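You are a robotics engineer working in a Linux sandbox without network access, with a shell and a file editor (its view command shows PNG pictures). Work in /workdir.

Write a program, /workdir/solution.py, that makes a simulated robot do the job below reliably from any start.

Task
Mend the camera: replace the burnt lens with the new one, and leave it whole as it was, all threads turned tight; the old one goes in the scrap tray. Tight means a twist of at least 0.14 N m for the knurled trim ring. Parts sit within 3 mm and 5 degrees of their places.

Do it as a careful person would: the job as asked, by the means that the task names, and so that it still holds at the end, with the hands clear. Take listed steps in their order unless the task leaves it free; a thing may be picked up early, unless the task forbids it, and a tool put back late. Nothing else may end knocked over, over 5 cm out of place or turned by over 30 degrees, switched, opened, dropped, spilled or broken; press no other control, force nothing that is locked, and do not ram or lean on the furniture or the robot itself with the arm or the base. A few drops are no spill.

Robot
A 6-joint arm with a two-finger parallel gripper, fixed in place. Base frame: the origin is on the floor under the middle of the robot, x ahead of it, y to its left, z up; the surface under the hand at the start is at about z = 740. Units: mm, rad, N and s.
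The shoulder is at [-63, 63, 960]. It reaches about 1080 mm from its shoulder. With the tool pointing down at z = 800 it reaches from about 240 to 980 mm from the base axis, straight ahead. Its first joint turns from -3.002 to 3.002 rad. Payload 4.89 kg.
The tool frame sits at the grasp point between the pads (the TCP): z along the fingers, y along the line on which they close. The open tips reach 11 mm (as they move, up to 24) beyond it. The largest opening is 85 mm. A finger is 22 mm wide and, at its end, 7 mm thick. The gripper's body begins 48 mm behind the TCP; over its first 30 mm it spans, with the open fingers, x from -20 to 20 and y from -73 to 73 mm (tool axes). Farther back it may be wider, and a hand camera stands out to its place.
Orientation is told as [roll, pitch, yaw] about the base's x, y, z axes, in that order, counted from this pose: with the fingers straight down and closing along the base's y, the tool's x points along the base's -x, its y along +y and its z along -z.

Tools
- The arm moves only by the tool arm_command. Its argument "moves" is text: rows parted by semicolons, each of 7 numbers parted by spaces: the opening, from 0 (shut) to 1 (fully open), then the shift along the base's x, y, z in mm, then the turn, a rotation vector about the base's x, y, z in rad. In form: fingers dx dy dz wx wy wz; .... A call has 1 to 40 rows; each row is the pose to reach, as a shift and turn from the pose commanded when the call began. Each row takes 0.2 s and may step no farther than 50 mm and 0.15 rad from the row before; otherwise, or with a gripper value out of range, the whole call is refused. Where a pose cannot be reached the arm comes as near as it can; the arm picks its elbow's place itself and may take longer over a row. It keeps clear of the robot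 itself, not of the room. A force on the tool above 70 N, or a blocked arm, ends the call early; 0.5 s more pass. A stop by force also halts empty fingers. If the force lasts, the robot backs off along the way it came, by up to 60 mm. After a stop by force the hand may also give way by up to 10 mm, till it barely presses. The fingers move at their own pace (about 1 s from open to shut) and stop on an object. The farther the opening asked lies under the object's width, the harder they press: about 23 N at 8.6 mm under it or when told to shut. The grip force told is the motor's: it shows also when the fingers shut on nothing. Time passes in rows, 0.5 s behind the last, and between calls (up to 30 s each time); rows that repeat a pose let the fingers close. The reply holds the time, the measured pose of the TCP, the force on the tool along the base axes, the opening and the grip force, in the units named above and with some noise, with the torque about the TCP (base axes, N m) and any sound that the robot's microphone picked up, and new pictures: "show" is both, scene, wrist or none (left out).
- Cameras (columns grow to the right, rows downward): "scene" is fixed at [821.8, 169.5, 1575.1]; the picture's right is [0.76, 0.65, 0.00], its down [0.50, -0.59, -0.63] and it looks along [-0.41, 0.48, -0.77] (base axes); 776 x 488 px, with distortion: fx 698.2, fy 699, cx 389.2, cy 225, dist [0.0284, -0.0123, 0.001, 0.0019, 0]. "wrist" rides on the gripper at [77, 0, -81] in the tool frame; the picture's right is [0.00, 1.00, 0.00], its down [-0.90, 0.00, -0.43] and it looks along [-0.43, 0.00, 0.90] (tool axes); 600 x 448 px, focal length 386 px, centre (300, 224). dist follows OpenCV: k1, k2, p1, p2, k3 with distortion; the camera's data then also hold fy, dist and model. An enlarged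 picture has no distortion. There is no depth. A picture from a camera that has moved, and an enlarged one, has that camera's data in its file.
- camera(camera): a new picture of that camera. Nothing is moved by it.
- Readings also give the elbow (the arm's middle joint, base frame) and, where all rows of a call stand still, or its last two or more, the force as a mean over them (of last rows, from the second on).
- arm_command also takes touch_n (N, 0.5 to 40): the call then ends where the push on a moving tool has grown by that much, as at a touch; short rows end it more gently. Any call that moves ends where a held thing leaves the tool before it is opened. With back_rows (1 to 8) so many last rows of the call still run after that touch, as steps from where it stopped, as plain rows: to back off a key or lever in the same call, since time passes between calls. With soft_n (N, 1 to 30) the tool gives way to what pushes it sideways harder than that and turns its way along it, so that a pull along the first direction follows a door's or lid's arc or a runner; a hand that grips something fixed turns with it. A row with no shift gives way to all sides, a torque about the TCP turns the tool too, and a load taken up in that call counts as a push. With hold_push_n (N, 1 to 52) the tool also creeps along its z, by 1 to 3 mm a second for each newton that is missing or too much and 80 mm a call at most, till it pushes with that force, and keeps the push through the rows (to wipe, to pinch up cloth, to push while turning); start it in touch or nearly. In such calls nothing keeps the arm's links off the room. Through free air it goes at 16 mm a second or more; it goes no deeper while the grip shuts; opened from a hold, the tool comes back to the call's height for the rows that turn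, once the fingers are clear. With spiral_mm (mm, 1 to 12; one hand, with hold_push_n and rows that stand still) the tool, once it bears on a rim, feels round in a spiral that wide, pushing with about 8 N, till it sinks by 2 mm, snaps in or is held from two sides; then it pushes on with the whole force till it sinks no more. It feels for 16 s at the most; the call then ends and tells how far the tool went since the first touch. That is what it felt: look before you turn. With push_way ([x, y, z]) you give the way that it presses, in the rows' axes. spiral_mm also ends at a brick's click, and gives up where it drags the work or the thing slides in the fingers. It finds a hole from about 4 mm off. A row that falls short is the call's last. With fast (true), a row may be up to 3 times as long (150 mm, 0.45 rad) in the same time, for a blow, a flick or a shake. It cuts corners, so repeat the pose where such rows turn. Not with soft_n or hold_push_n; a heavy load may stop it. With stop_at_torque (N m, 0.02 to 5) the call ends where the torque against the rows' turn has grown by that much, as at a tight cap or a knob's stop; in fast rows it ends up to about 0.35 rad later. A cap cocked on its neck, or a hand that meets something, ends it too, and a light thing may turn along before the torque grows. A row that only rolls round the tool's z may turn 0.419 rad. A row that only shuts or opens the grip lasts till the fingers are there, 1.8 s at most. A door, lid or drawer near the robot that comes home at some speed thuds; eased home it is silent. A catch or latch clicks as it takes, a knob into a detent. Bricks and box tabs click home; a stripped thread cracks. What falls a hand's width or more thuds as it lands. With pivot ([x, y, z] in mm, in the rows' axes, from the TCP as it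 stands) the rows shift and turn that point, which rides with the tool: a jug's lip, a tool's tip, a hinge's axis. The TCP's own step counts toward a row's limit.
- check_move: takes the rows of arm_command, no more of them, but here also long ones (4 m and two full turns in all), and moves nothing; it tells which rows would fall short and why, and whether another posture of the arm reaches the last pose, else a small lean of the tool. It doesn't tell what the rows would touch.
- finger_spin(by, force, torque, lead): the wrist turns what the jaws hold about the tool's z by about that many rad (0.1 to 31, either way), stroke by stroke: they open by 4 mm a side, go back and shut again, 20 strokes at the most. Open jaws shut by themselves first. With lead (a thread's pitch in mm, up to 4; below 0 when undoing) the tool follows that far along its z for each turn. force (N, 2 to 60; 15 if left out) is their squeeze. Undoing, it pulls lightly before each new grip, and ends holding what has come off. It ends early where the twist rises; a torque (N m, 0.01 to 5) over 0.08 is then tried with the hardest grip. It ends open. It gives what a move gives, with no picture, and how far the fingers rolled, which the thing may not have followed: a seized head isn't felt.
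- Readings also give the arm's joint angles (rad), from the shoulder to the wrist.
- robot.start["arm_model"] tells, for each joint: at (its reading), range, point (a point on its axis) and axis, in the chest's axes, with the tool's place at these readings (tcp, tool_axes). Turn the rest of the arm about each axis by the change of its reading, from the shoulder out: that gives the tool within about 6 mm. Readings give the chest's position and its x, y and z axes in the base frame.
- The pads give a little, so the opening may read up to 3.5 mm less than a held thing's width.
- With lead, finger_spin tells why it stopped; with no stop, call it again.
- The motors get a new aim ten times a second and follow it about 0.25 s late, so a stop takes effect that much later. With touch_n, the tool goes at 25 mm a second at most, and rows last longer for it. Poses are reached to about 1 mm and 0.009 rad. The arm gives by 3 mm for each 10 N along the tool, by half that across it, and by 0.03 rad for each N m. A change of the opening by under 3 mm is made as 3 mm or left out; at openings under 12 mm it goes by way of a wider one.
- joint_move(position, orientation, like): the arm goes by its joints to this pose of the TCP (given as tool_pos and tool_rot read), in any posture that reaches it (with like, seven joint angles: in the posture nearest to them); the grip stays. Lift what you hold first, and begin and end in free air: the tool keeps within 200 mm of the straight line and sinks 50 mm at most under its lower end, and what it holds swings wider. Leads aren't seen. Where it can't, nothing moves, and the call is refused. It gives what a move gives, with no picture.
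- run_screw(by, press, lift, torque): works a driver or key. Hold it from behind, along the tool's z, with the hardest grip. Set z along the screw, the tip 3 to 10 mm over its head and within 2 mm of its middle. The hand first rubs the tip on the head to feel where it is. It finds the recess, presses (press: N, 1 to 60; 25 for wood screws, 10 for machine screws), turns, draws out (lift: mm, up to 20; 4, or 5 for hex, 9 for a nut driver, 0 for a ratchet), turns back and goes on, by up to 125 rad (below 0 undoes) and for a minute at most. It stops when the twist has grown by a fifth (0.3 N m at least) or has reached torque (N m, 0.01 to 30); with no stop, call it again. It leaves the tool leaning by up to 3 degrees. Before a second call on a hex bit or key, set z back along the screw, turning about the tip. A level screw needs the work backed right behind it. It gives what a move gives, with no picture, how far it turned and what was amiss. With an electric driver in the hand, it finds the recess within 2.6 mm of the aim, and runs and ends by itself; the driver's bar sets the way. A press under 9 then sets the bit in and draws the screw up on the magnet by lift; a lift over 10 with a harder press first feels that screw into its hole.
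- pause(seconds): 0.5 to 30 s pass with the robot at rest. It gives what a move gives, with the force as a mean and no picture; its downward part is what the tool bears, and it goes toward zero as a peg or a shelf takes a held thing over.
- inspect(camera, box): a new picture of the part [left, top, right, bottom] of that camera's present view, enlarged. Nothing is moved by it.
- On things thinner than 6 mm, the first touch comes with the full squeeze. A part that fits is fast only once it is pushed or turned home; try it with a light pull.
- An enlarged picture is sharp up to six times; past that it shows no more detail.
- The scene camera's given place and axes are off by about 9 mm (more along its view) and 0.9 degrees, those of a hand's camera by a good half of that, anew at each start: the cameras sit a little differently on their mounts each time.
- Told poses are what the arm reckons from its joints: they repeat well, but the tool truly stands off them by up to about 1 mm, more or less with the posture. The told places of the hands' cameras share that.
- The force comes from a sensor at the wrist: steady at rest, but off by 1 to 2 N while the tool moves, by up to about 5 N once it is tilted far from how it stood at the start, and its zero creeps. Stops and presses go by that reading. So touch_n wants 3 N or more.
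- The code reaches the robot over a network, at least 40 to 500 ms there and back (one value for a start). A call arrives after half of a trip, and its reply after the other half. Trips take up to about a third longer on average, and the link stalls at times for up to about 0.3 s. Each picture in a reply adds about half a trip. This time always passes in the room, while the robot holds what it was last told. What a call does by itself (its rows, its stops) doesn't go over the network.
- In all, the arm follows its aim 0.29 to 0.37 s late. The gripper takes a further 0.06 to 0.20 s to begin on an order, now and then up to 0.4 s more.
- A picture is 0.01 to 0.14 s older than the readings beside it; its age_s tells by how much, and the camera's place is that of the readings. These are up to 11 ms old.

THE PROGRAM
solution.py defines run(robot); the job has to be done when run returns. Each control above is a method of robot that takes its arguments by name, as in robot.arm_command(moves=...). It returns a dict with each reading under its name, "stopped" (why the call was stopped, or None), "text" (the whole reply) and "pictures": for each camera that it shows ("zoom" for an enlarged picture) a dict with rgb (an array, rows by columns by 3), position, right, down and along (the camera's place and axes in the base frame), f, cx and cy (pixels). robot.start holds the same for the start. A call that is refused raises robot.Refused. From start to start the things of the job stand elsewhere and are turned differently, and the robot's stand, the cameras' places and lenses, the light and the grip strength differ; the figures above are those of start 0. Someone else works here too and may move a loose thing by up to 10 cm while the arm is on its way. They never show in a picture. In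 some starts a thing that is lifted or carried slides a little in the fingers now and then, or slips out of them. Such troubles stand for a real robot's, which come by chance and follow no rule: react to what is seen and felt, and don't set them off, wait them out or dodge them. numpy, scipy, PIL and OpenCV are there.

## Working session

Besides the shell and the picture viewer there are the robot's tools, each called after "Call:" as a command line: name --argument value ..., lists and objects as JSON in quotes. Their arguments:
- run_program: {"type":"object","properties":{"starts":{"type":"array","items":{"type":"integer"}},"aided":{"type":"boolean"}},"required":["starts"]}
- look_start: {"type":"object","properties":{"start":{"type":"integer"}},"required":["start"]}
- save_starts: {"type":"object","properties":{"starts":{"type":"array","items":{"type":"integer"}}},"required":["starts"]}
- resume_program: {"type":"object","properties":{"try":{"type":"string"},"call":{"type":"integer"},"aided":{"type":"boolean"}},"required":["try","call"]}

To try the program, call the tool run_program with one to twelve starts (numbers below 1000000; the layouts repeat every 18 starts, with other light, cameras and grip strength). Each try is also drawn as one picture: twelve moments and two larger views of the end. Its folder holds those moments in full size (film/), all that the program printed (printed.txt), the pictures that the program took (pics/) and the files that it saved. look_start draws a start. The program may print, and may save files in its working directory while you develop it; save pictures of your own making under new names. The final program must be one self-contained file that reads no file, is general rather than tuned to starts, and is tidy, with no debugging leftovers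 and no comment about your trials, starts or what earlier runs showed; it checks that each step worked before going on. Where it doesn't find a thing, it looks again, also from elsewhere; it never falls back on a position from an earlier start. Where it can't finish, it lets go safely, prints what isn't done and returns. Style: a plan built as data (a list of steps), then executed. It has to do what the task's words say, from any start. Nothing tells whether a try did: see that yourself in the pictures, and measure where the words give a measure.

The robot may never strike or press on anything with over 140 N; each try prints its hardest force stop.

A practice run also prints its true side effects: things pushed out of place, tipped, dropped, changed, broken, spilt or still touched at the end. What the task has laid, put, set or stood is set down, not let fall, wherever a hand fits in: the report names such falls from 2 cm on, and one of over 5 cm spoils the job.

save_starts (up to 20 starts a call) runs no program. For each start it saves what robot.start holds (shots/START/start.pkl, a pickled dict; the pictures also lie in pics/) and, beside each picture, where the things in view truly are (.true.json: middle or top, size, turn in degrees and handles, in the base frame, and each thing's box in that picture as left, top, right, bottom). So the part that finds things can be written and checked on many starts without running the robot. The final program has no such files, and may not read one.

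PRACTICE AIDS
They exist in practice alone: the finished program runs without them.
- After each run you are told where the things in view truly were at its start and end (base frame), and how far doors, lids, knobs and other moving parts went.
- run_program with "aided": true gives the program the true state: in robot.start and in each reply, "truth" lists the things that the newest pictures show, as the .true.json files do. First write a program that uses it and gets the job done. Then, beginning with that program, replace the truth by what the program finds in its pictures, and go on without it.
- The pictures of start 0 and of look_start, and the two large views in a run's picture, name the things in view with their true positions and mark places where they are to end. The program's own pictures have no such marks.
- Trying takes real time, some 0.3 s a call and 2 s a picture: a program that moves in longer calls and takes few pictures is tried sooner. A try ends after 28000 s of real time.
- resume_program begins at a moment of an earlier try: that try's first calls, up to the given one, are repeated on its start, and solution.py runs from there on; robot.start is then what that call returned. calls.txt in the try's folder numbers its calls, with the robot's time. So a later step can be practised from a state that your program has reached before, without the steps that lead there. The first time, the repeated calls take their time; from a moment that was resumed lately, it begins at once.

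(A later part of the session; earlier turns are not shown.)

```bash
cd /workdir && ls && cat build.sh && wc -l src/* && cat src/a_vision.py
```

```text
base.py
build.sh
data.py
dims.py
dims2.py
dv.py
e1.py
e2.py
e3.py
e4.py
e5.py
e6.py
ed.py
exp1.py
exp2.py
exp3.py
exp4.py
exp5.py
exp6.py
exp7.py
exp8.py
exp9.py
final.py
fix.pkl
fix2.pkl
good_033.py
h_arm.py
h_dome.py
h_drop.py
h_trim.py
h_tumble.py
lg.sh
log.txt
m.png
mont.py
ov.py
pics
rep.py
rs.sh
runs
shots
solution.py
src
src_035
start0
t1.py
t2.py
t3.py
t_bias.py
t_dims.py
t_dome.py
t_dome2.py
t_dome3.py
t_fall.py
t_map.py
t_scene.py
vis.py
#!/bin/sh
cd /workdir
cat src/a_vision.py src/b_arm.py src/c_job.py > final.py
if [ "$1" = final ]; then cp final.py solution.py; else cat final.py src/z_dev.py > solution.py; fi
python3 -c "import solution" 
  526 src/a_vision.py
  116 src/b_arm.py
  889 src/c_job.py
  135 src/z_dev.py
 1666 total
"""Replaces the burnt lens of a dome camera and puts the camera together again.

Parts are found by fitting their outlines to the edges in the pictures.  The wrist camera is
first calibrated on the camera's base, which is bolted to the bench.  Units: mm, rad, N.
"""
from dataclasses import dataclass
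from functools import partial
from itertools import product
from typing import Callable

import cv2
import numpy as np
from scipy import ndimage
from scipy.spatial import cKDTree
from scipy.spatial.transform import Rotation

UP = np.array([0.0, 0.0, 1.0])
FINGERS_DOWN = np.diag([-1.0, 1.0, -1.0])
FULL_OPENING = 85.0
BENCH_HEIGHT = 740.0        # roughly; the bench is felt for its exact height
TIGHTENING_TORQUE = 0.35
THREAD_PITCH = 1.5
TRAY_FLOOR = 4.0
FALLEN = 0.7                # a part that tilts more than this has fallen over
MOST_LEAN = 1.22            # of the hand, low over the bench, with its camera uppermost
LEAN_TURNS = (-1.2, -0.9, -0.6, 0, 0.6, 0.9, 1.2)   # from straight outward; beyond these the wrist sinks to the bench
SEARCH_PATTERN = [(0, 0), (0, 0), (-0.6, 0), (0.6, 0), (0, 0.6), (0, -0.6), (-1.2, 0), (1.2, 0), (-0.8, 0.8),
                  (0.8, -0.8), (-0.8, -0.8), (0.8, 0.8), (-2, 0), (2, 0)]


# ---------------------------------------------------------------- geometry

def unit(v):
    return v / np.maximum(np.linalg.norm(v, axis=-1, keepdims=True), 1e-9)


def heading(angle):
    return np.array([np.cos(angle), np.sin(angle), 0.0])


def at_height(point, z):
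    return np.array([point[0], point[1], z], float)


def apart(a, b):
    """Level distance between points."""
    return np.linalg.norm(np.asarray(a)[..., :2] - np.asarray(b)[..., :2], axis=-1)


def wrap(angle, period=2 * np.pi):
    return (angle + period / 2) % period - period / 2


def grid(radius, pace):
    """Level offsets that fill a square."""
    steps = np.arange(-np.floor(radius / pace), np.floor(radius / pace) + 1) * pace
    return np.array([[x, y, 0.0] for x in steps for y in steps])


def tip_reach(opening):
    """How far the fingertips stand beyond the TCP at an opening."""
    return float(np.interp(opening, [14, 26, 38, 48, 59, 70, 85], [24.6, 24.1, 23.1, 21.7, 19.5, 16.3, 11.0]))


def finger_boxes(opening):
    """The fingers as boxes in the tool frame, each given by its lowest and highest corner."""
    tip, pad = tip_reach(opening), opening / 2
    finger = np.array([[[-11.5, pad - 0.4, tip - 40], [11.5, pad + 8, tip + 0.7]],
                       [[-12, pad + 4, tip - 52], [12, pad + 18, tip - 12]],
                       [[-20, pad + 5, tip - 62], [20, pad + 36, tip - 36]],
                       [[-22, pad - 2, tip - 72], [22, 75, tip - 50]]])
    return np.vstack([finger, np.sort(finger * [1, -1, 1], axis=1)])


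class Pose:
    """A place and a turn.  A part's place is the middle of its underside."""

    def __init__(self, position, turn):
        self.position = np.array(position, float)
        self.turn = np.array(turn, float)

    @staticmethod
    def upright(position, yaw=0.0):
        return Pose(position, Rotation.from_euler("z", yaw).as_matrix())

    def apply(self, points):
        return np.asarray(points) @ self.turn.T + self.position

    def local(self, points):
        return (np.asarray(points) - self.position) @ self.turn

    def carry(self, other):
        """The pose that `other`, given in this frame, has in the base frame."""
        return Pose(self.apply(other.position), self.turn @ other.turn)

    def relative(self, other):
        return Pose(self.local(other.position), self.turn.T @ other.turn)

    def nudged(self, step):
        return Pose(self.position + step[:3], Rotation.from_rotvec(step[3:]).as_matrix() @ self.turn)

    def shifted(self, shift):
        return Pose(self.position + shift, self.turn)

    def spun(self, angle):
        """Turned about its own axis."""
        return self.carry(Pose.upright(np.zeros(3), angle))

    def spun_like(self, other, period):
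        """Of the turns that look alike (all of them if the period is 0), the nearest to another pose's."""
        spin = self.relative(other).yaw
        return self.spun(spin - wrap(spin, period) if period else spin)

    @property
    def axis(self):
        return self.turn[:, 2]

    @property
    def yaw(self):
        return float(np.arctan2(self.turn[1, 0] - self.turn[0, 1], self.turn[0, 0] + self.turn[1, 1]))

    @property
    def tilt(self):
        return float(np.arccos(np.clip(self.turn[2, 2], -1, 1)))


def tool_pose(position, angles):
    return Pose(position, Rotation.from_euler("xyz", angles).as_matrix() @ FINGERS_DOWN)


class View:
    """A picture and its camera.  `fix` corrects the told pose: a shift and a turn in camera axes."""

    def __init__(self, picture, fix=np.zeros(6)):
        self.rgb = np.asarray(picture["rgb"], np.float32)
        self.blurs = {}
        self.covered = np.zeros(self.rgb.shape[:2], np.uint8)
        axes = np.array([picture[k] for k in ("right", "down", "along")], float)
        self.told = Pose(picture["position"], Rotation.from_matrix(axes.T).as_matrix())
        self.focal = np.array([picture["f"], picture.get("fy", picture["f"])], float)
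        self.centre = np.array([picture["cx"], picture["cy"]], float) - 0.5
        self.dist = np.array(picture.get("dist", np.zeros(5)), float)
        self.correct(fix)

    def correct(self, fix):
        self.camera = self.told.carry(Pose(fix[:3], Rotation.from_rotvec(fix[3:]).as_matrix()))
        self.eye = self.camera.position

    def project(self, points):
        local = self.camera.local(points)
        xy = local[..., :2] / np.maximum(local[..., 2:], 1.0)
        if self.dist.any():
            k1, k2, p1, p2, k3 = self.dist
            x, y = xy[..., 0], xy[..., 1]
            r = np.minimum(x * x + y * y, 1.5)
            gain = 1 + r * (k1 + r * (k2 + r * k3))
            xy = np.stack([x * gain + 2 * p1 * x * y + p2 * (r + 2 * x * x),
                           y * gain + p1 * (r + 2 * y * y) + 2 * p2 * x * y], -1)
        return xy * self.focal + self.centre

    def scale(self, point):
        """Pixels for each mm at a point."""
        return self.focal[0] / max(self.camera.local(point)[2], 1.0)

    def box(self, point, radius):
        """The part of the frame that is to be enlarged to show a point's surroundings."""
        size = np.array(self.rgb.shape[1::-1])
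        half = size * np.clip(radius * self.scale(point) / size[1], 1 / 12, 1 / 2)
        middle = np.clip(self.project(point), half, size - half)
        return [int(value) for value in (*(middle - half), *(middle + half))]

    def cover(self, corners, margin=0.0):
        """Notes that a convex body hides what is behind it."""
        if margin:
            corners = (corners[:, None] + circle(margin, 8)[0]).reshape(-1, 3)
        hull = cv2.convexHull(np.clip(self.project(corners), -5000, 5000).round().astype(np.int32))
        cv2.fillConvexPoly(self.covered, hull, 1)

    def cover_fingers(self, tool, opening, margin=0.0):
        for box in finger_boxes(opening) + [[-margin], [margin]]:
            self.cover(tool.apply(list(product(*box.T))))

    def shows(self, uv):
        """Whether picture points lie in the frame and are not hidden."""
        size = np.array(self.rgb.shape[1::-1])
        cell = np.clip(uv.round(), 0, size - 1).astype(int)
        return ((uv >= 2) & (uv <= size - 3)).all(-1) & (self.covered[cell[..., 1], cell[..., 0]] == 0)

    def blurred(self, sigma):
        sigma = round(sigma, 1)
        if sigma not in self.blurs:
            self.blurs[sigma] = cv2.GaussianBlur(self.rgb, (0, 0), sigma)
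        return self.blurs[sigma]


def sample(image, uv):
    """An image's values at a table (rows by columns by 2) of picture points."""
    return cv2.remap(image, uv.astype(np.float32), None, cv2.INTER_LINEAR, borderMode=cv2.BORDER_REPLICATE)


# ---------------------------------------------------------------- outlines
# An outline is a function of the eye's place in the part's frame.  It gives a row for each edge
# point in view: its place, the edge's direction, the direction away from the part's face, and how
# that face's colour differs from what lies beyond.

PLACE, ALONG, AWAY, SHADE = (slice(k, k + 3) for k in (0, 3, 6, 9))
ANY, LIGHTER, DARKER = np.zeros(3), np.full(3, 1 / 3), np.full(3, -1 / 3)
BLUER, GREENER, REDDER = np.array([-1.0, 0, 1]), np.array([-1.0, 1, 0]), np.array([1.0, -1, 0])


def edge(points, along, away, shade):
    return np.hstack([np.broadcast_to(v, points.shape) for v in (points, along, away, shade)])


def circle(radius, count):
    """Points round a circle, with its direction and its normal at each."""
    angle = (np.arange(count) + 0.5) * 2 * np.pi / count
    normal = np.stack([np.cos(angle), np.sin(angle), 0 * angle], 1)
    return radius * normal, np.cross(UP, normal), normal


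def rectangle(half_x, half_y, count, span=0.85):
    steps = np.tile(np.linspace(-span, span, count), 4)[:, None]
    normal = np.repeat([[1.0, 0, 0], [0, 1, 0], [-1, 0, 0], [0, -1, 0]], count, 0)
    along = np.cross(UP, normal)
    return (normal + steps * along) * [half_x, half_y, 0], along, normal


def knurl(radius, depth, teeth=20):
    corners = circle(1.0, 2 * teeth)[0] * (radius + depth * (-1.0) ** np.arange(2 * teeth))[:, None]
    sides = np.roll(corners, -1, 0) - corners
    along = unit(np.vstack([sides, sides]))
    return np.vstack([corners + 0.28 * sides, corners + 0.72 * sides]), along, np.cross(along, UP)


def inward(curve):
    return curve[0], curve[1], -curve[2]


def rim(curve, height, shade):
    return edge(curve[0] + height * UP, curve[1], curve[2], shade)


def wall(eye, curve, low, high, shade, bevel=0.0):
    """Silhouette of a wall along the part's axis: the far end where it faces the eye, else the near."""
    foot, along, normal = curve
    at_low = (((eye - foot) * normal).sum(1) > 0) == (eye[2] > (low + high) / 2)
    points = foot + np.where(at_low, low, high)[:, None] * UP
    corner = normal + np.where(at_low, -1, 1)[:, None] * UP
    graze = unit(np.cross(along, points - eye))
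    graze *= np.sign((graze * corner).sum(1))[:, None]
    return edge(points + bevel * (graze - corner), along, graze, shade)


def flanks(eye, radius, low, high, shade, count=4):
    """The two straight silhouette lines of a cylinder."""
    spread = np.arccos(min(1.0, radius / max(np.hypot(*eye[:2]), 1e-6)))
    normal = np.repeat([heading(np.arctan2(eye[1], eye[0]) + s) for s in (-spread, spread)], count, 0)
    rows = edge(radius * normal + np.tile(np.linspace(low, high, count), 2)[:, None] * UP, UP, normal, shade)
    return rows if spread > 0.3 else rows[:0]


def sight_radius(rows, eye, height):
    """How far from the axis the lines of sight to the points cross a height (inf if they don't)."""
    points = rows[:, PLACE]
    share = (height - points[:, 2]) / (eye[2] - points[:, 2] + 1e-9)
    crossing = points + share[:, None] * (eye - points)
    return np.where(share > -1e-6, np.hypot(crossing[:, 0], crossing[:, 1]), np.inf)


def beside(rows, eye, radius, low, high):
    """The points that a cylinder on the axis does not hide."""
    nearest = np.min([sight_radius(rows, eye, z) for z in np.linspace(low, high, 8)], 0)
    return rows[nearest > radius]


def base_outline(eye, closed=True):
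    plate = beside(wall(eye, rectangle(50, 45, 20), 0, 8, DARKER, bevel=3), eye, 34.5, 8, 25)
    rows = np.vstack([plate, wall(eye, circle(33, 96), 8, 25, LIGHTER)])
    if closed:
        return beside(beside(rows, eye, 31, 27, 41), eye, 24.5, 41, 66)
    socket = np.vstack([wall(eye, rectangle(15, 15, 10), 26, 29.6, DARKER),
                        wall(eye, inward(rectangle(12.5, 12.5, 10)), 26, 28.2, DARKER)])
    return np.vstack([beside(rows, eye, 26.5, 25.5, 32), rim(inward(circle(22, 64)), 31.7, LIGHTER),
                      socket[sight_radius(socket, eye, 31.7) < 21]])


def lens_outline(eye, board_shade, sunk=0.2):
    """The lowest `sunk` mm of the board are hidden in the socket."""
    board = wall(eye, rectangle(12, 12, 16, span=0.94), sunk, 5.5, board_shade)
    corners = np.array([[x, y, z] for x in (-12, 12) for y in (-12, 12) for z in (1.2, 2.5, 3.8)])
    facing = (eye - corners)[:, :2] * corners[:, :2] > 0
    corners = edge(corners, UP, corners * [1, 1, 0], board_shade)[facing[:, 0] != facing[:, 1]]
    rows = beside(np.vstack([board, corners[corners[:, 2] > sunk]]), eye, 7.6, 6, 23.7)
    barrel = [flanks(eye, 6.9, 10, 21, DARKER, count=6)]
    if eye[2] > 50:
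        barrel.append(rim(circle(6.05, 32), 23.7, ANY))
    else:
        tip = wall(eye, circle(6.5, 32), 6, 23.7, DARKER)
        barrel.append(tip[tip[:, 2] > 20])
    barrel = np.vstack(barrel)
    return np.vstack([rows, barrel[sight_radius(barrel, eye, 5.5) > 14]])


def lamp_outline(eye):
    bore = wall(eye, inward(circle(7.8, 32)), -0.4, 7.7, DARKER)
    rows = [wall(eye, circle(18.85, 72), -0.4, 7.7, DARKER), bore[sight_radius(bore, eye, 7.7 * (eye[2] > 4)) < 8.1]]
    if eye[2] > 20:
        foot, along, normal = circle(2.1, 6)
        lamps = [14.5 * heading(angle) for angle in np.arange(12) * np.pi / 6]
        rows += [wall(eye, (lamp + foot, along, normal), 7.7, 8.95, REDDER) for lamp in lamps]
    return np.vstack(rows)


def cap_outline(eye, count=64):
    """The silhouette of the dome's round top."""
    centre, radius = 15.8 * UP, 23.3
    sight = unit(eye - centre)
    across = unit(np.cross(sight, UP + [1e-6, 0, 0]))
    spokes = circle(1.0, count)[0] @ np.array([across, np.cross(sight, across), sight])
    share = radius / np.linalg.norm(eye - centre)
    normal = share * sight + np.sqrt(1 - share ** 2) * spokes
    return edge(centre + radius * normal, np.cross(sight, spokes), normal, ANY)[normal[:, 2] > 0.25]


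def dome_outline(eye, squeeze=np.zeros(3)):
    """The far side shows through the dome.  `squeeze` is the share and way by which it is pressed oval."""
    oval = np.eye(3) - np.outer(squeeze, unit(squeeze))
    eye = np.linalg.solve(oval, eye)

    def facing(rows):
        return unit(rows[:, :2]) @ unit(eye[:2])

    flange = wall(eye, circle(25.27, 96), 0, 2.2, BLUER)
    root = rim(inward(circle(23.5, 64)), 2, BLUER)
    bore = rim(inward(circle(20.3, 64)), 0, BLUER)
    rows = np.vstack([flange[np.abs(facing(flange) + 0.3) > 0.4], root[facing(root) > 0.45],
                      bore[facing(bore) < -0.4], cap_outline(eye)])
    if eye[2] < 0:
        rows = np.vstack([flange, bore, cap_outline(eye), flanks(eye, 23.3, 6, 16, ANY)])
        rows[:, SHADE] = ANY
    rows[:, PLACE] = rows[:, PLACE] @ oval
    return rows


def trim_outline(eye, mounted=False):
    outer = knurl(28.92, 0.59)
    near, far, bore = (13.9, 0, knurl(23.6, 0.48)) if eye[2] > 7 else (0, 13.9, knurl(25.5, 0.52))
    facing = unit(outer[0])[:, :2] @ unit(eye[:2]) > 0.15 + 28.92 / max(np.hypot(*eye[:2]), 1e-6)
    rows = np.vstack([rim(outer, near, ANY), rim(outer, far, ANY)[facing], rim(inward(bore), near, ANY)])
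    return beside(rows, eye, 23.0, 14.5, 38) if mounted else rows


def tray_outline(eye):
    return wall(eye, rectangle(59.5, 54.5, 20, span=0.8), 3, 25, REDDER)


def has_board(green, view, pose):
    """Tells the lenses apart by the colour of their boards."""
    trace = Trace(view, partial(lens_outline, board_shade=ANY), pose)
    board = (trace.uv - trace.normal * trace.scale)[trace.points[:, 2] < 6]
    colour = np.median(sample(view.blurred(0.8), board[None])[0], 0) if len(board) else np.zeros(3)
    return green == (colour[1] > 1.12 * colour[0])


def has_lamps_on_top(view, pose):
    """Tells the two faces of the lamp ring apart."""
    top_shows = pose.local(view.eye)[2] > 4
    face = view.project(pose.apply(circle(14.5, 48)[0] + 8.5 * top_shows * UP))
    red, green, _ = sample(view.blurred(0.8), face[None])[0].T + 10
    return top_shows == (np.percentile(red / green, 80) > 1.35)


# ---------------------------------------------------------------- fitting

def contrast(step, shade):
    """Edge strength from a relative colour step; the first axis runs over edge points."""
    known = shade.any(1)[:, None]
    return np.where(known, np.einsum("nmc,nc->nm", step, shade), np.sqrt((step ** 2).mean(-1)))


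class Trace:
    """An outline laid over a view at some pose."""

    def __init__(self, view, outline, pose, only_shown=True):
        rows = outline(pose.local(view.eye))
        uv = view.project(pose.apply(rows[:, PLACE]))
        along, away = (view.project(pose.apply(rows[:, PLACE] + 0.1 * rows[:, k])) - uv for k in (ALONG, AWAY))
        normal = unit(along)[:, ::-1] * [1, -1]
        normal *= np.sign((normal * away).sum(1))[:, None]
        keep = view.shows(uv) | (not only_shown)
        self.view, self.pose, self.scale = view, pose, view.scale(pose.position)
        self.points, self.shade = rows[keep, PLACE], rows[keep, SHADE]
        self.uv, self.along, self.normal = uv[keep], unit(along)[keep], normal[keep]

    def seek(self, reach):
        """Finds the strongest edge within `reach` mm across each point."""
        span = int(max(3, np.ceil(reach * self.scale)))
        offsets = np.arange(-span - 2, span + 3.0)
        line = self.uv[:, None] + offsets[:, None] * self.normal[:, None]
        colours = sum(sample(self.view.blurred(0.8), line + side * self.along[:, None]) for side in (-2, 0, 2)) / 3
        colours /= colours.mean(1, keepdims=True) + 15
        slope = contrast(colours[:, :-2] - colours[:, 2:], self.shade)
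        peak = (slope[:, 1:-1] >= slope[:, :-2]) & (slope[:, 1:-1] >= slope[:, 2:])
        merit = np.sqrt(np.maximum(slope[:, 1:-1], 0)) * peak * np.exp(-0.5 * (offsets[2:-2] / span) ** 2)
        best = merit.argmax(1) + 1
        before, top, after = (slope[np.arange(len(best)), best + k] for k in (-1, 0, 1))
        shift = np.clip(0.5 * (after - before) / np.maximum(2 * top - before - after, 1e-6), -1, 1)
        self.found = self.uv + (offsets[best + 1] + shift)[:, None] * self.normal
        self.weight = np.clip(top / 0.05, 0, 1) * (merit.max(1) > 0)
        return self

    def misses(self, pose):
        """Distance in mm from each point, at a pose, to the edge found for it."""
        return ((self.view.project(pose.apply(self.points)) - self.found) * self.normal).sum(1) / self.scale

    def scores(self, shifts, slack):
        """How well the outline lies on edges after each of some shifts, to within `slack` mm."""
        every = slice(None, None, 1 + len(self.points) // 90)
        uv = self.view.project(self.pose.apply(self.points[every])[:, None] + shifts)
        gap = max(1.2, slack * self.scale)
        image = self.view.blurred(max(0.8, round(gap) / 2))
        inner, outer = (sample(image, uv + side * gap * self.normal[every, None]) for side in (-1, 1))
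        strength = np.tanh(contrast((inner - outer) / ((inner + outer) / 2 + 15), self.shade[every]) / 0.15)
        shown = self.view.shows(uv)
        return (strength * shown).sum(0) / np.maximum(shown.sum(0), 0.6 * len(uv))


def traces_of(views, outline, pose):
    """The outline in each of the views that show enough of it."""
    return [trace for trace in (Trace(view, outline, pose) for view in views) if len(trace.uv) >= 20]


def solve(residuals, count, softness, rounds=4):
    """Robust least squares; `residuals(x)` gives the misses, their weights and the prior terms."""
    x = np.zeros(count)
    for _ in range(rounds):
        misses, weights, priors = residuals(x)
        weights = np.concatenate([weights / np.sqrt(1 + (misses / softness) ** 2), np.ones(len(priors))])
        value = np.concatenate([misses, priors])
        slopes = [(np.concatenate(residuals(x + step)[::2]) - value) / 1e-4 for step in np.eye(count) * 1e-4]
        x -= np.linalg.lstsq(np.array(slopes).T * weights[:, None], value * weights, rcond=None)[0]
    return x


def agreement(views, outline, pose):
    """The share of an outline that lies on the strongest edge near it."""
    hits = [np.zeros(10)]
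    for trace in traces_of(views, outline, pose):
        trace.seek(max(1.2, 4 / trace.scale))
        hits.append(trace.weight * (np.abs(trace.misses(pose)) < max(0.3, 1 / trace.scale)))
    return float(np.concatenate(hits).mean())


def fit(views, outline, pose, freedom, reaches=(2.0, 1.2, 0.7, 0.4)):
    """Pulls a pose onto the pictures' edges.  Each row of `freedom` is a likely shift and turn."""
    amounts = np.zeros(len(freedom))
    for reach in reaches:
        traces = [trace.seek(reach) for trace in traces_of(views, outline, pose.nudged(amounts @ freedom))]
        if not traces:
            return pose, 0.0
        weights = np.concatenate([trace.weight for trace in traces])

        def residuals(x):
            moved = pose.nudged((amounts + x) @ freedom)
            return np.concatenate([trace.misses(moved) for trace in traces]), weights, 0.3 * (amounts + x)

        amounts = amounts + solve(residuals, len(freedom), max(0.25 * reach, 0.4 / traces[0].scale), 3)
    pose = pose.nudged(amounts @ freedom)
    return pose, agreement(views, outline, pose)


def best_fit(views, outline, guesses, freedom, reaches=(2.0, 1.2, 0.7, 0.4)):
    return max((fit(views, outline, guess, freedom, reaches) for guess in guesses), key=lambda found: found[1])


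def match(view, outline, poses, shifts, slack, count=1, spacing=6.0):
    """The best few of all the poses moved by all the shifts, as (score, pose), no two close together."""
    found = []
    for pose in poses:
        scores = Trace(view, outline, pose, only_shown=False).scores(shifts, slack)
        found.append((float(scores.max()), pose.shifted(shifts[scores.argmax()])))
    best = []
    for score, pose in sorted(found, key=lambda item: -item[0]):
        if all(np.linalg.norm(pose.position - other.position) >= spacing for _, other in best):
            best.append((score, pose))
            if len(best) == count:
                break
    return best


def sweep(view, outline, rests, centre, radius, pace, count):
    """Likely poses of a thing round a point; `rests` are the ways in which it may lie at the origin."""
    cells = centre + grid(radius + 20, 40)
    cells = cells[apart(cells, centre) < radius + 25]
    margin = np.array([-30, -30]), np.array(view.rgb.shape[1::-1]) + 30
    cells = cells[((view.project(cells) > margin[0]) & (view.project(cells) < margin[1])).all(1)]
    poses = [rest.shifted(cell) for cell in cells for rest in rests]
    return match(view, outline, poses, grid(20, pace), 0.6 * pace, count, spacing=15)


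LEVEL = np.diag([3, 3, 0.3, 0.002, 0.002, 0.15])      # a thing that stands at a known height
LOOSE = np.diag([3, 3, 5, 0.1, 0.1, 0.15])


def calibrate(sightings, base, fix, reaches=(1.0, 1.0, 0.6, 0.5)):
    """Finds the camera's fix and the base's place from views of the base: (view, outline, rough pose)."""
    scale = np.array([1, 1, 1, 0.01, 0.01, 0.01])
    for reach in reaches:
        traces = [Trace(view, outline, rough or base).seek(reach) for view, outline, rough in sightings]
        weights = np.concatenate([trace.weight for trace in traces])

        def stepped(x):
            return fix + x[:6] * scale, base.nudged(np.array([x[6], x[7], 0, 0, 0, x[8]]) * scale)

        def residuals(x):
            new_fix, new_base = stepped(x)
            for trace in traces:
                trace.view.correct(new_fix)
            return np.concatenate([t.misses(new_base) for t in traces]), weights, new_fix / scale * 0.05

        step = solve(residuals, 9, 0.25 * reach, 8)
        residuals(step)
        fix, base = stepped(step)
        sightings = [(view, outline, None) for view, outline, _ in sightings]
    return fix, base, [agreement([view], outline, base) for view, outline, _ in sightings]
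```

```bash
cd /workdir && cat src/b_arm.py
```

```text
# ---------------------------------------------------------------- the arm

class Trouble(Exception):
    """A step has not worked out and is to be tried afresh."""


class Arm:
    """Moves to poses in the base frame.  `aim` is the commanded roll, pitch and unwrapped yaw."""

    def __init__(self, robot):
        self.robot = robot
        self.opening = FULL_OPENING
        self.gripping = False
        self.note(robot.start)
        self.take_aim()

    def note(self, reply):
        self.reply, self.gap = reply, float(reply["opening"])
        self.position = np.array(reply["tool_pos"], float)
        self.tool = tool_pose(self.position, reply["tool_rot"])

    def take_aim(self):
        joints = self.reply["joint angles"]
        wound = joints[0] - joints[-1]
        self.aim = np.array(self.reply["tool_rot"], float)
        self.aim[2] = wound + wrap(self.aim[2] - wound)

    def row(self, shift, turn):
        rotation = Rotation.from_euler("xyz", self.aim + turn) * Rotation.from_euler("xyz", self.aim).inv()
        return " ".join(f"{value:.4f}" for value in (self.opening / FULL_OPENING, *shift, *rotation.as_rotvec()))

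    def follow(self, path, touch=None):
        """Runs through some (shift, turn) and rests at the last.  Tells whether a touch has stopped the tool."""
        moves = ";".join(self.row(*step) for step in path + path[-1:])
        self.note(self.robot.arm_command(moves=moves, **({"touch_n": touch} if touch else {})))
        stop, turn = self.reply["stopped"], path[-1][1]
        self.aim = self.aim + turn
        if stop and np.abs(turn).max() > 0.01:
            self.take_aim()
        if self.gripping and not self.holds():
            raise Trouble("the part has slipped out of the fingers")
        if stop and "as was asked" not in stop:
            raise Trouble(stop)
        return bool(stop)

    def move(self, position=None, aim=None, pace=35.0, touch=None):
        """Goes in a straight line, `pace` mm a row.  Tells whether the tool was stopped by a touch."""
        while True:
            shift = np.zeros(3) if position is None else position - self.position
            turn = np.zeros(3) if aim is None else aim - self.aim
            count = int(np.ceil(max(1, np.linalg.norm(shift) / pace, np.abs(turn).sum() / 0.14)))
            shares = np.arange(1, min(count, 20 if turn.any() else 38) + 1) / count
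            touched = self.follow([(share * shift, share * turn) for share in shares], touch)
            if touched or len(shares) == count:
                return touched

    def holds(self):
        return self.gap > 5 and self.reply["grip_force"] > 2

    def go(self, position=None, aim=None, pace=35.0, touch=None):
        """A move through free air."""
        if self.move(position, aim, pace, touch):
            raise Trouble("the hand has touched something on its way")

    def settle(self, position, tolerance):
        """Brings the tool right over a point, with little hops: at rest the joints don't follow small changes."""
        for _ in range(7):
            miss = apart(position, self.position)
            if miss < tolerance:
                return
            shift = at_height(position - self.position, 0) * min(0.5 + miss / 8, 1, 30 / miss)
            self.follow([(shift + rise * UP, np.zeros(3)) for rise in (3, 2, 1, 0)], touch=8)

    def lower(self, position, pace, touch, leg=100.0, back=UP):
        """Feels its way down a line, steering back to it after each leg.  Tells whether it touched."""
        distance = (self.position - position) @ back
        stops = np.linspace(distance, 0, int(np.ceil(max(1, distance / leg))) + 1)[1:]
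        return any(self.move(position + left * back, pace=pace, touch=touch) for left in stops)

    def set_fingers(self, opening):
        self.opening, self.gripping = opening, False
        self.move()

    def spin(self, **options):
        self.note(self.robot.finger_spin(**options))
        self.take_aim()
        return self.reply["stopped"] or ""

    def reaches(self, position, aim):
        reply = self.robot.check_move(moves=self.row(position - self.position, aim - self.aim))
        return "would fall short" not in reply["text"]


class WristCamera:
    """Takes views that are corrected by the calibration and leave out what the fingers hide."""

    def __init__(self, arm):
        self.arm, self.fix = arm, np.zeros(6)
        self.blank = View(arm.robot.camera(camera="wrist")["pictures"]["wrist"])
        self.mount = arm.tool.relative(self.blank.told)

    def view(self, picture, margin):
        view = View(picture, self.fix)
        view.cover_fingers(self.arm.tool, self.arm.gap, margin)
        return view

    def wide(self, margin=3.0):
        return self.view(self.arm.robot.camera(camera="wrist")["pictures"]["wrist"], margin)

    def close_up(self, point, radius, margin=0.0):
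        self.blank.told = self.arm.tool.carry(self.mount)
        self.blank.correct(self.fix)
        reply = self.arm.robot.inspect(camera="wrist", box=self.blank.box(point, radius))
        return self.view(reply["pictures"]["zoom"], margin)
```

```bash
cd /workdir && sed -n 1,420p src/c_job.py
```

```text
# ---------------------------------------------------------------- the things on the bench

def discs(*sizes):
    """Points that fill level discs, each given by its radius and height."""
    filled = [np.vstack([grid(radius, 6), circle(radius, 24)[0]]) + height * UP for radius, height in sizes]
    return np.vstack([points[apart(points, UP) < size[0] + 0.1] for points, size in zip(filled, sizes)])


def slab(half_x, half_y, height):
    return grid(1.0, 0.125) * [half_x, half_y, 0] + height * UP


BASE_TOP = np.vstack([slab(50, 45, 8), slab(76, 14, 14), discs((33, 25), (25, 31.7))])
BASE_RESTS = [Pose.upright(np.zeros(3), yaw) for yaw in np.radians([0, 30, 60])]


@dataclass(eq=False)
class Thing:
    name: str
    outline: Callable
    top: np.ndarray         # points that bound it from above
    period: float           # the turn after which it looks the same, 0 if it is round
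    steps: int              # how many turns within a period are tried when looking for it
    falls: tuple = ()       # tilts at which it may come to lie when it has fallen over
    sure: float = 0.55      # the share of its outline that has to lie on edges
    coloured_right: Callable = lambda view, pose: True
    pose: Pose = None       # where it was last seen

    @property
    def radius(self):
        return float(apart(self.top, UP).max())

    @property
    def height(self):
        return float(self.top[:, 2].max())

    @property
    def yaws(self):
        return np.arange(self.steps) * self.period / self.steps

    def middle(self, pose):
        return pose.apply(self.height / 2 * UP)

    def corners(self, pose):
        return pose.apply(np.vstack([self.top, self.top * [1, 1, 0]]))

    def rests(self, tilts):
        """The ways in which it may lie at some tilts on level ground at the origin."""
        poses = [Pose(np.zeros(3), Rotation.from_euler("yz", [tilt, yaw]).as_matrix()) for tilt in tilts
                 for yaw in (self.yaws if abs(np.sin(tilt)) < 0.1 else np.arange(24) * np.pi / 12)]
        return [pose.shifted(-at_height(self.middle(pose), self.corners(pose)[:, 2].min())) for pose in poses]


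@dataclass(eq=False)
class Part(Thing):
    mounted_outline: Callable = None
    width: float = 0.0          # between the pads
    opening: float = 0.0        # to go round it
    squeeze: float = 10.0       # how far under its width the fingers are told to go
    grip_height: float = 0.0    # of the TCP over its underside
    waist: float = 0.0          # where along its axis it is gripped when it has fallen over
    flange: float = 0.0         # how much wider it is for that grip
    lean_back: float = 0.4      # of the hand for that grip
    seat: float = 0.0           # height of its underside over the bench when it is in place
    thread: float = 0.0         # how much higher it rests before it is screwed on
    entry: float = 0.0          # height at which it may first meet what it goes on
    guided: float = 0.0         # from this far over its rest it slides home by itself
    guide: "Part" = None        # the part that it goes over
    home: Pose = None           # how it sat in the camera

    def width_at(self, pose):
        return self.width + self.flange * (pose.tilt > FALLEN)

    def clear_of(self, pose, tool):
        """The place to which the tool has to draw back for its fingertips to be clear of the part."""
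        return tool.apply((tool.local(self.corners(pose))[:, 2].min() - 32) * UP)


def lens(name, green):
    return Part(name, partial(lens_outline, board_shade=GREENER if green else ANY),
                np.vstack([slab(12, 12, 5.5), discs((7, 24))]), np.pi / 2, 6, (1.83, np.pi),
                coloured_right=partial(has_board, green),
                mounted_outline=partial(lens_outline, board_shade=GREENER if green else REDDER, sunk=4),
                width=14, opening=30, squeeze=14, grip_height=33, waist=18.5, seat=26, entry=32, guided=1.3)


def fit_base(view, outline, guess, yaws):
    """Fits the base to a view that may not be calibrated yet."""
    poses = [Pose.upright(guess.position + rise * UP, yaw) for yaw in yaws for rise in (-10, 0, 10)]
    guesses = [pose for _, pose in match(view, outline, poses, grid(24, 2), 1.5, count=3, spacing=0)]
    return best_fit([view], outline, guesses, np.diag([3, 3, 8, 0.01, 0.01, 0.1]), (4, 2.5, 1.5, 0.8))


def fit_level(view, thing, guess, radius):
    """Fits a thing that stands upright at a known height, within `radius` of a guess."""
    poses = [guess.spun(turn) for turn in np.unique(np.linspace(0, thing.period, 3 * thing.steps, endpoint=False))]
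    guesses = match(view, thing.outline, poses, grid(radius, 1.2), 0.8, count=3, spacing=0)
    return best_fit([view], thing.outline, [pose for _, pose in guesses], LEVEL)


def fit_askew(view, thing, guess, radius):
    """Fits a thing that may lie higher than guessed, or lean on something."""
    towards = (view.eye - guess.position) / (view.eye - guess.position)[2]
    tilts = [np.zeros(3), *circle(0.22, 6)[0], *circle(0.45, 10)[0]]
    poses = [guess.spun(yaw).nudged(np.array([*rise * towards, *tilt]))
             for yaw in thing.yaws for tilt in tilts for rise in (-5, 0, 6, 13, 22)]
    guesses = match(view, thing.outline, poses, grid(radius, 1.6), 1.0, count=10, spacing=0)
    return best_fit([view], thing.outline, [guess] + [pose for _, pose in guesses], LOOSE)


def fit_fallen(view, thing, place, radius):
    """Fits a thing that lies on its side or its head, within `radius` of a place."""
    poses = [rest.shifted(place) for rest in thing.rests(thing.falls)]
    guesses = match(view, thing.outline, poses, grid(radius, 1.6), 1.0, count=24, spacing=0)
    found = [(poses[0], 0.0)]
    for rough in [pose for _, pose in guesses if thing.coloured_right(view, pose)][:8]:
        _, guess = match(view, thing.outline, [rough.spun(yaw) for yaw in thing.yaws], grid(0.8, 0.8), 0.6)[0]
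        arm = guess.position - thing.middle(guess)
        turns = [[*np.cross(turn, arm), *turn] for turn in 0.1 * np.eye(3)]
        found.append(fit([view], thing.outline, guess, np.vstack([np.diag([3, 3, 1, 0, 0, 0])[:3], turns])))
    return max(found, key=lambda item: item[1])


class BenchMap:
    """Which places round the camera were seen to be bare bench."""

    CELL = 3.0

    def __init__(self, centre):
        cells = centre + grid(420, self.CELL)
        self.cells = cells.reshape(int(np.sqrt(len(cells))), -1, 3)
        self.range = apart(self.cells, centre)
        self.seen = np.zeros(self.range.shape, bool)
        self.plain = self.seen.copy()
        self.tint = None

    def read(self, view):
        """The places that a view shows, and those of them that are smooth and of the bench's tint."""
        light = np.log(view.blurred(1.5) + 8)
        uv = view.project(self.cells)
        shown = view.shows(uv)
        steep = ndimage.maximum_filter(np.hypot(*np.gradient(light, axis=(0, 1))).max(-1), 3)
        smooth = shown & (sample(steep, uv) < 0.03)
        tint = sample(light[..., ::2] - light[..., 1:2], uv)
        if self.tint is None:
            self.tint = np.median(tint[smooth & (self.range < 220)], 0)
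        return shown, smooth & (np.linalg.norm(tint - self.tint, axis=-1) < 0.17)

    def add(self, view):
        shown, plain = self.read(view)
        self.seen |= shown
        self.plain |= plain

    def strike_out(self, view, spot, radius):
        """Takes in what has come to stand near a spot.  Tells whether there was anything."""
        shown, plain = self.read(view)
        taken = ndimage.binary_opening(shown & ~plain) & (apart(self.cells, spot) < radius)
        self.plain &= ~taken
        return taken.any()

    def clutter(self):
        """Edge points of the things that are no part of the job."""
        taken = ndimage.binary_opening(self.seen & ~self.plain)
        return self.cells[taken & ~ndimage.binary_erosion(taken)][::2]

    def room(self):
        """For each place, its distance from all that is not the bare bench round the camera."""
        labels = ndimage.label(ndimage.binary_opening(self.plain, iterations=3))[0]
        bench = np.isin(labels, labels[self.range < 110]) & (labels > 0)
        return ndimage.distance_transform_edt(np.pad(bench, 1))[1:-1, 1:-1] * self.CELL


def clearance(tool, opening, points):
    """How near the hand comes to any of the points on its way in; below zero if it meets one."""
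    boxes = np.vstack([finger_boxes(opening), [[[-45, -75, 0], [45, 75, -48]], [[40, -30, 0], [105, 30, -60]]]])
    boxes[:, 0, 2] = -400
    local = tool.local(points)[:, None]
    beyond = np.maximum(boxes[:, 0] - local, local - boxes[:, 1])
    distance = np.linalg.norm(np.maximum(beyond, 0), axis=-1) + np.minimum(beyond.max(-1), 0)
    return float(distance.min(initial=100.0))


def fingertips(tool, opening):
    return tool.apply([[x, y, tip_reach(opening)] for x in (-11, 11) for y in (-opening / 2 - 7, opening / 2 + 7)])


def leaning(axis, most=np.pi):
    """The least turn that brings the vertical onto an axis, or towards it by `most` rad."""
    hinge = np.cross(UP, axis)
    return Rotation.from_rotvec(unit(hinge) * min(most, np.arctan2(np.linalg.norm(hinge), axis[2]))).as_matrix()


# ---------------------------------------------------------------- the job

class Job:
    def __init__(self, robot):
        self.robot = robot
        self.arm = Arm(robot)
        self.camera = WristCamera(self.arm)
        self.base = self.bench = self.held = self.grip = None
        self.home_yaw = 0.0
        self.sightings = []
        self.trim = Part("trim ring", trim_outline, discs((29.5, 13.9)), np.pi / 10, 4, (np.pi / 2, np.pi),
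                         mounted_outline=partial(trim_outline, mounted=True),
                         width=58.5, opening=72, grip_height=20.5, waist=8,
                         seat=26.6, thread=2.9, entry=45, guided=6)
        self.dome = Part("dome", dome_outline, discs((25.3, 2), (23.3, 17), (20.5, 27), (14, 35), (5, 39.5)),
                         0.0, 1, (1.7, 2.05, 2.4, 2.78, np.pi), sure=0.42,
                         mounted_outline=partial(cap_outline, count=160),
                         width=46, opening=65, squeeze=3, grip_height=28, waist=7, flange=4, lean_back=0.8,
                         seat=32, entry=42, guided=4)
        self.lamp = Part("lamp ring", lamp_outline, discs((19, 7.7), (16.5, 9)), np.pi / 6, 4, (np.pi / 2, np.pi),
                         coloured_right=has_lamps_on_top, mounted_outline=lamp_outline,
                         width=37.5, opening=52, grip_height=24, waist=6, seat=32, entry=50, guided=10)
        self.old_lens, self.new_lens = lens("burnt lens", green=False), lens("new lens", green=True)
        self.trim.guide, self.dome.guide, self.lamp.guide = self.dome, self.lamp, self.new_lens
        self.tray = Thing("scrap tray", tray_outline, rectangle(60, 55, 20, span=1)[0] + 26 * UP, np.pi, 12, sure=0.4)
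        self.things = [self.trim, self.dome, self.lamp, self.old_lens, self.new_lens, self.tray]

    # ------------------------------------------------------------ getting about

    @property
    def bench_height(self):
        return self.base.position[2]

    def upright(self, turn=0.0, lean=0.0):
        """The aim with the fingers down, the hand turned from its usual yaw and leaning so that its camera rises."""
        return np.array([0, lean, self.home_yaw + turn])

    def aim_of(self, tool):
        aim = Rotation.from_matrix(tool.turn @ FINGERS_DOWN).as_euler("xyz")
        aim[2] = self.home_yaw + wrap(aim[2] - self.home_yaw)
        return aim

    def standing(self):
        return [thing for thing in self.things if thing.pose and thing is not self.held]

    def obstacles(self, but=None):
        return np.vstack([self.base.apply(BASE_TOP)]
                         + [thing.corners(thing.pose) for thing in self.standing() if thing is not but])

    def travel(self, point, aim, lowest=0.0):
        """Goes over a point, clear of all that may stand on the way and with the TCP not below `lowest`."""
        here, points = self.arm.position, self.obstacles()
        way = (point - here)[:2]
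        share = np.clip((points - here)[:, :2] @ way / max(way @ way, 1e-6), 0, 1)
        near = points[apart(points, here[:2] + share[:, None] * way) < 80]
        loose = [thing.height for thing in self.standing() if apart(thing.pose.position, self.base.position) > 5]
        hang = max(25.0, self.held.corners(self.grip)[:, 2].max()) if self.held else 25.0
        height = near[:, 2].max(initial=self.bench_height + max(loose + [26])) + 9 + hang
        if here[2] < height - 2:
            self.arm.go(at_height(here, height), pace=15)
        if abs(self.arm.aim[1]) > 0.6:
            self.arm.go(aim=np.array([0, 0, self.arm.aim[2]]))
        self.arm.go(at_height(point, max(height, lowest)), aim, pace=20 if self.held else 40)

    def stand_back(self, point, back, height, side=0.0):
        """Takes the hand to where its camera overlooks a point."""
        ahead = heading(self.home_yaw)
        station = at_height(point - back * ahead + side * np.cross(UP, ahead), self.bench_height + height)
        for _ in range(8):
            if self.arm.reaches(station, self.upright()):
                break
            station -= 25 * unit(at_height(station, 0))
        self.travel(station, self.upright(), station[2])

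    def grips_from_above(self, part, pose):
        """The ways to grip a part along its axis, each as the pose of the tool and a cost."""
        axis = pose.axis if pose.tilt > 0.05 else UP
        for turn, extra in product(np.radians(np.arange(-90, 91, 15)), (0, 2, 4)):
            hand = leaning(axis) @ tool_pose(UP, self.upright(turn)).turn
            yield Pose(pose.position + (part.grip_height + extra) * axis, hand), abs(turn) + 1.5 * extra

    def grips_across(self, part, pose):
        """The ways to grip a fallen part.  The best lean back and have its top on the camera's side."""
        width, ground = part.width_at(pose), max(self.bench_height, part.corners(pose)[:, 2].min())
        facing = np.arctan2(-pose.axis[1], -pose.axis[0]) - self.home_yaw
        turns = np.radians(np.arange(-90, 91, 15)) if pose.tilt > 2.9 else [wrap(facing)]
        aims = [(turn, lean, abs(turn) + 8 * (lean == 0)) for turn in turns for lean in (-part.lean_back, 0)
                if abs(turn) < 2.6]
        for (turn, lean, cost), extra in product(aims + [(wrap(facing + np.pi), 0, 30)], (0, 2)):
            tool = tool_pose(pose.apply(part.waist * UP), self.upright(turn, lean))
            tool = tool.shifted((8 - tip_reach(width)) * tool.axis)
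            rise = max(0, ground + 1 - fingertips(tool, width)[:, 2].min()) + extra
            yield tool.shifted(rise * UP), cost + 1.5 * extra

    def roomiest(self, part, choices):
        """Of some (pose of the tool, cost) at a part, the pose that leaves most room for the hand."""
        choices = list(choices)
        known, clutter = (points[apart(points, choices[0][0].position) < 400]
                          for points in (self.obstacles(but=part), self.bench.clutter()))
        tall_clutter = np.vstack([clutter + 80 * UP, clutter + 200 * UP])

        def merit(choice):
            tool, cost = choice
            room = min(clearance(tool, opening, known) for opening in (part.opening, part.width))
            ground = fingertips(tool, part.width)[:, 2].min() - self.bench_height
            return (min(room, 10) + 10 * min(room, 0) + 10 * min(ground, 0) - cost
                    + 0.3 * np.clip(clearance(tool, part.opening, clutter + 10 * UP), 0, 10)
                    + 0.05 * np.clip(clearance(tool, part.opening, tall_clutter), 0, 20))

        return max(choices, key=merit)[0]

    def best_hand(self, part, pose):
        grips = self.grips_across if pose.tilt > FALLEN else self.grips_from_above
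        return self.roomiest(part, grips(part, pose))

    # ------------------------------------------------------------ the camera's base and the bench

    def find_camera(self):
        scene = View(self.robot.camera(camera="scene")["pictures"]["scene"])
        guesses = sweep(scene, base_outline, BASE_RESTS, BENCH_HEIGHT * UP, 1050, pace=4, count=3)
        places = [pose.position for score, pose in guesses if score > 0.65]
        start = np.arctan2(self.arm.position[1], self.arm.position[0])
        places += [at_height(800 * heading(start + turn), BENCH_HEIGHT) for turn in (0, -0.4, 0.4, -0.8)]
        for place in places:
            self.base, self.home_yaw = Pose.upright(place), np.arctan2(place[1], place[0])
            self.stand_back(place, 90, 190)
            for _, guess in sweep(self.camera.wide(), base_outline, BASE_RESTS, place, 200, pace=4, count=2):
                view = self.camera.close_up(guess.position, 90, margin=8)
                pose, quality = fit_base(view, base_outline, guess, np.radians(np.arange(-90, 90, 7.5)))
                if quality > 0.5:
                    self.base = Pose.upright(at_height(pose.position, BENCH_HEIGHT), pose.yaw)
                    self.home_yaw = np.arctan2(pose.position[1], pose.position[0])
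                    self.sightings = [(view, base_outline, pose)]
                    self.assume_whole()
                    return
        raise Trouble("the camera is not to be seen")

    def assume_whole(self):
        for part in (self.trim, self.dome, self.lamp, self.old_lens):
            part.pose = self.base.shifted(part.seat * UP)

    def sight_base(self, outline, stations):
        """Adds views of the base from some stations (shift, turn) and calibrates the camera anew."""
        for shift, turn in stations:
            self.arm.go(self.base.position + shift, self.upright(turn))
            view = self.camera.close_up(self.base.position + 15 * UP, 75, margin=6)
            pose, quality = fit_base(view, outline, self.base, [self.base.yaw])
            if quality > 0.4:
                self.sightings.append((view, outline, pose))
        self.camera.fix, self.base, qualities = calibrate(self.sightings, self.base, self.camera.fix)
        self.sightings = [(view, outline, None) for view, outline, _ in self.sightings]
        if len(qualities) < 4 or np.median(qualities) < 0.45:
            raise Trouble("the views of the base do not agree")

    def calibrate_camera(self):
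        ahead = heading(self.home_yaw)
        side, high = np.cross(UP, ahead), 100 * UP
        self.travel(self.base.position - 50 * ahead, self.upright(), self.bench_height + 110)
        self.sight_base(base_outline, [(high - 30 * ahead + 45 * side, 0), (high - 30 * ahead - 45 * side, 0),
                                       (high, -np.pi / 2), (high, np.pi / 2), (high, 0)])
        self.assume_whole()

    def measure_socket(self):
        self.arm.set_fingers(60)
        self.travel(self.base.position, self.upright())
        self.sight_base(partial(base_outline, closed=False),
                        [(70 * UP, -np.pi / 2), (70 * UP, np.pi / 2), (90 * UP, 0), (60 * UP, 0)])
        self.new_lens.home = self.lamp.home = self.base

    def overlook(self):
        """Wide views of the whole workplace, one at a time."""
        for back, side in ((90, 0), (200, -140), (280, 0), (200, 140)):
            self.stand_back(self.base.position, back, 210, side)
            yield self.look_round()

    def survey(self):
        views = []
        for view in self.overlook():
            views.append(view)
            for thing in (self.tray, self.new_lens):
                thing.pose = thing.pose or self.spot(thing, view, self.base.position, 320)
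        for thing in (self.tray, self.new_lens):
            if not thing.pose:
                self.search(thing)
        self.bench = BenchMap(self.base.position)
        for view in views:
            for thing in self.things:
                view.cover(thing.corners(thing.pose), margin=7)
            view.cover(self.base.apply(np.vstack([BASE_TOP, BASE_TOP * [1, 1, 0]])), margin=7)
            self.bench.add(view)

    def feel_bench(self):
        self.arm.set_fingers(30)
        spot = self.free_spot(25)
        if not self.arm.lower(spot + (tip_reach(30) + 6) * UP, pace=3, touch=5):
            if not self.arm.lower(spot + (tip_reach(30) - 12) * UP, pace=0.8, touch=3.5):
                raise Trouble("the bench is not where it seemed to be")
        rise = self.arm.position[2] - tip_reach(self.arm.gap) - self.bench_height
        self.arm.go(self.arm.position + 20 * UP)
        self.base = self.base.shifted(rise * UP)
        self.camera.fix[:3] -= rise * self.camera.mount.turn[2]
        for thing in self.things:
            thing.pose = thing.pose.shifted(rise * UP)

    def free_spot(self, radius):
        """Takes the hand over bare bench with room for a part and the fingers, and gives that spot."""
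        for _ in range(6):
            cells, room = self.bench.cells.reshape(-1, 3), self.bench.room().ravel()
            cells, room = cells[room > radius + 10][::5], room[room > radius + 10][::5]
            room = np.minimum(room, cKDTree(self.obstacles()[:, :2]).query(cells[:, :2])[0])
            outward = apart(cells, UP) - apart(self.base.position, UP)
            cost = (apart(cells, self.base.position) + np.maximum(outward + 50, 0)
                    + 6 * np.maximum(radius + 45 - room, 0))
            choices = (at_height(cell, self.bench_height) for cell in cells[np.argsort(cost)[:200:10]])
            spot = next((spot for spot in choices if self.arm.reaches(spot + 100 * UP, self.upright())), None)
            if spot is None:
                break
            self.travel(spot, self.upright())
            if not self.bench.strike_out(self.look_round(), spot, radius + 12):
                return spot
        raise Trouble("there is no free place on the bench")

    # ------------------------------------------------------------ finding things

    def mask_held(self, view):
        if self.held:
```

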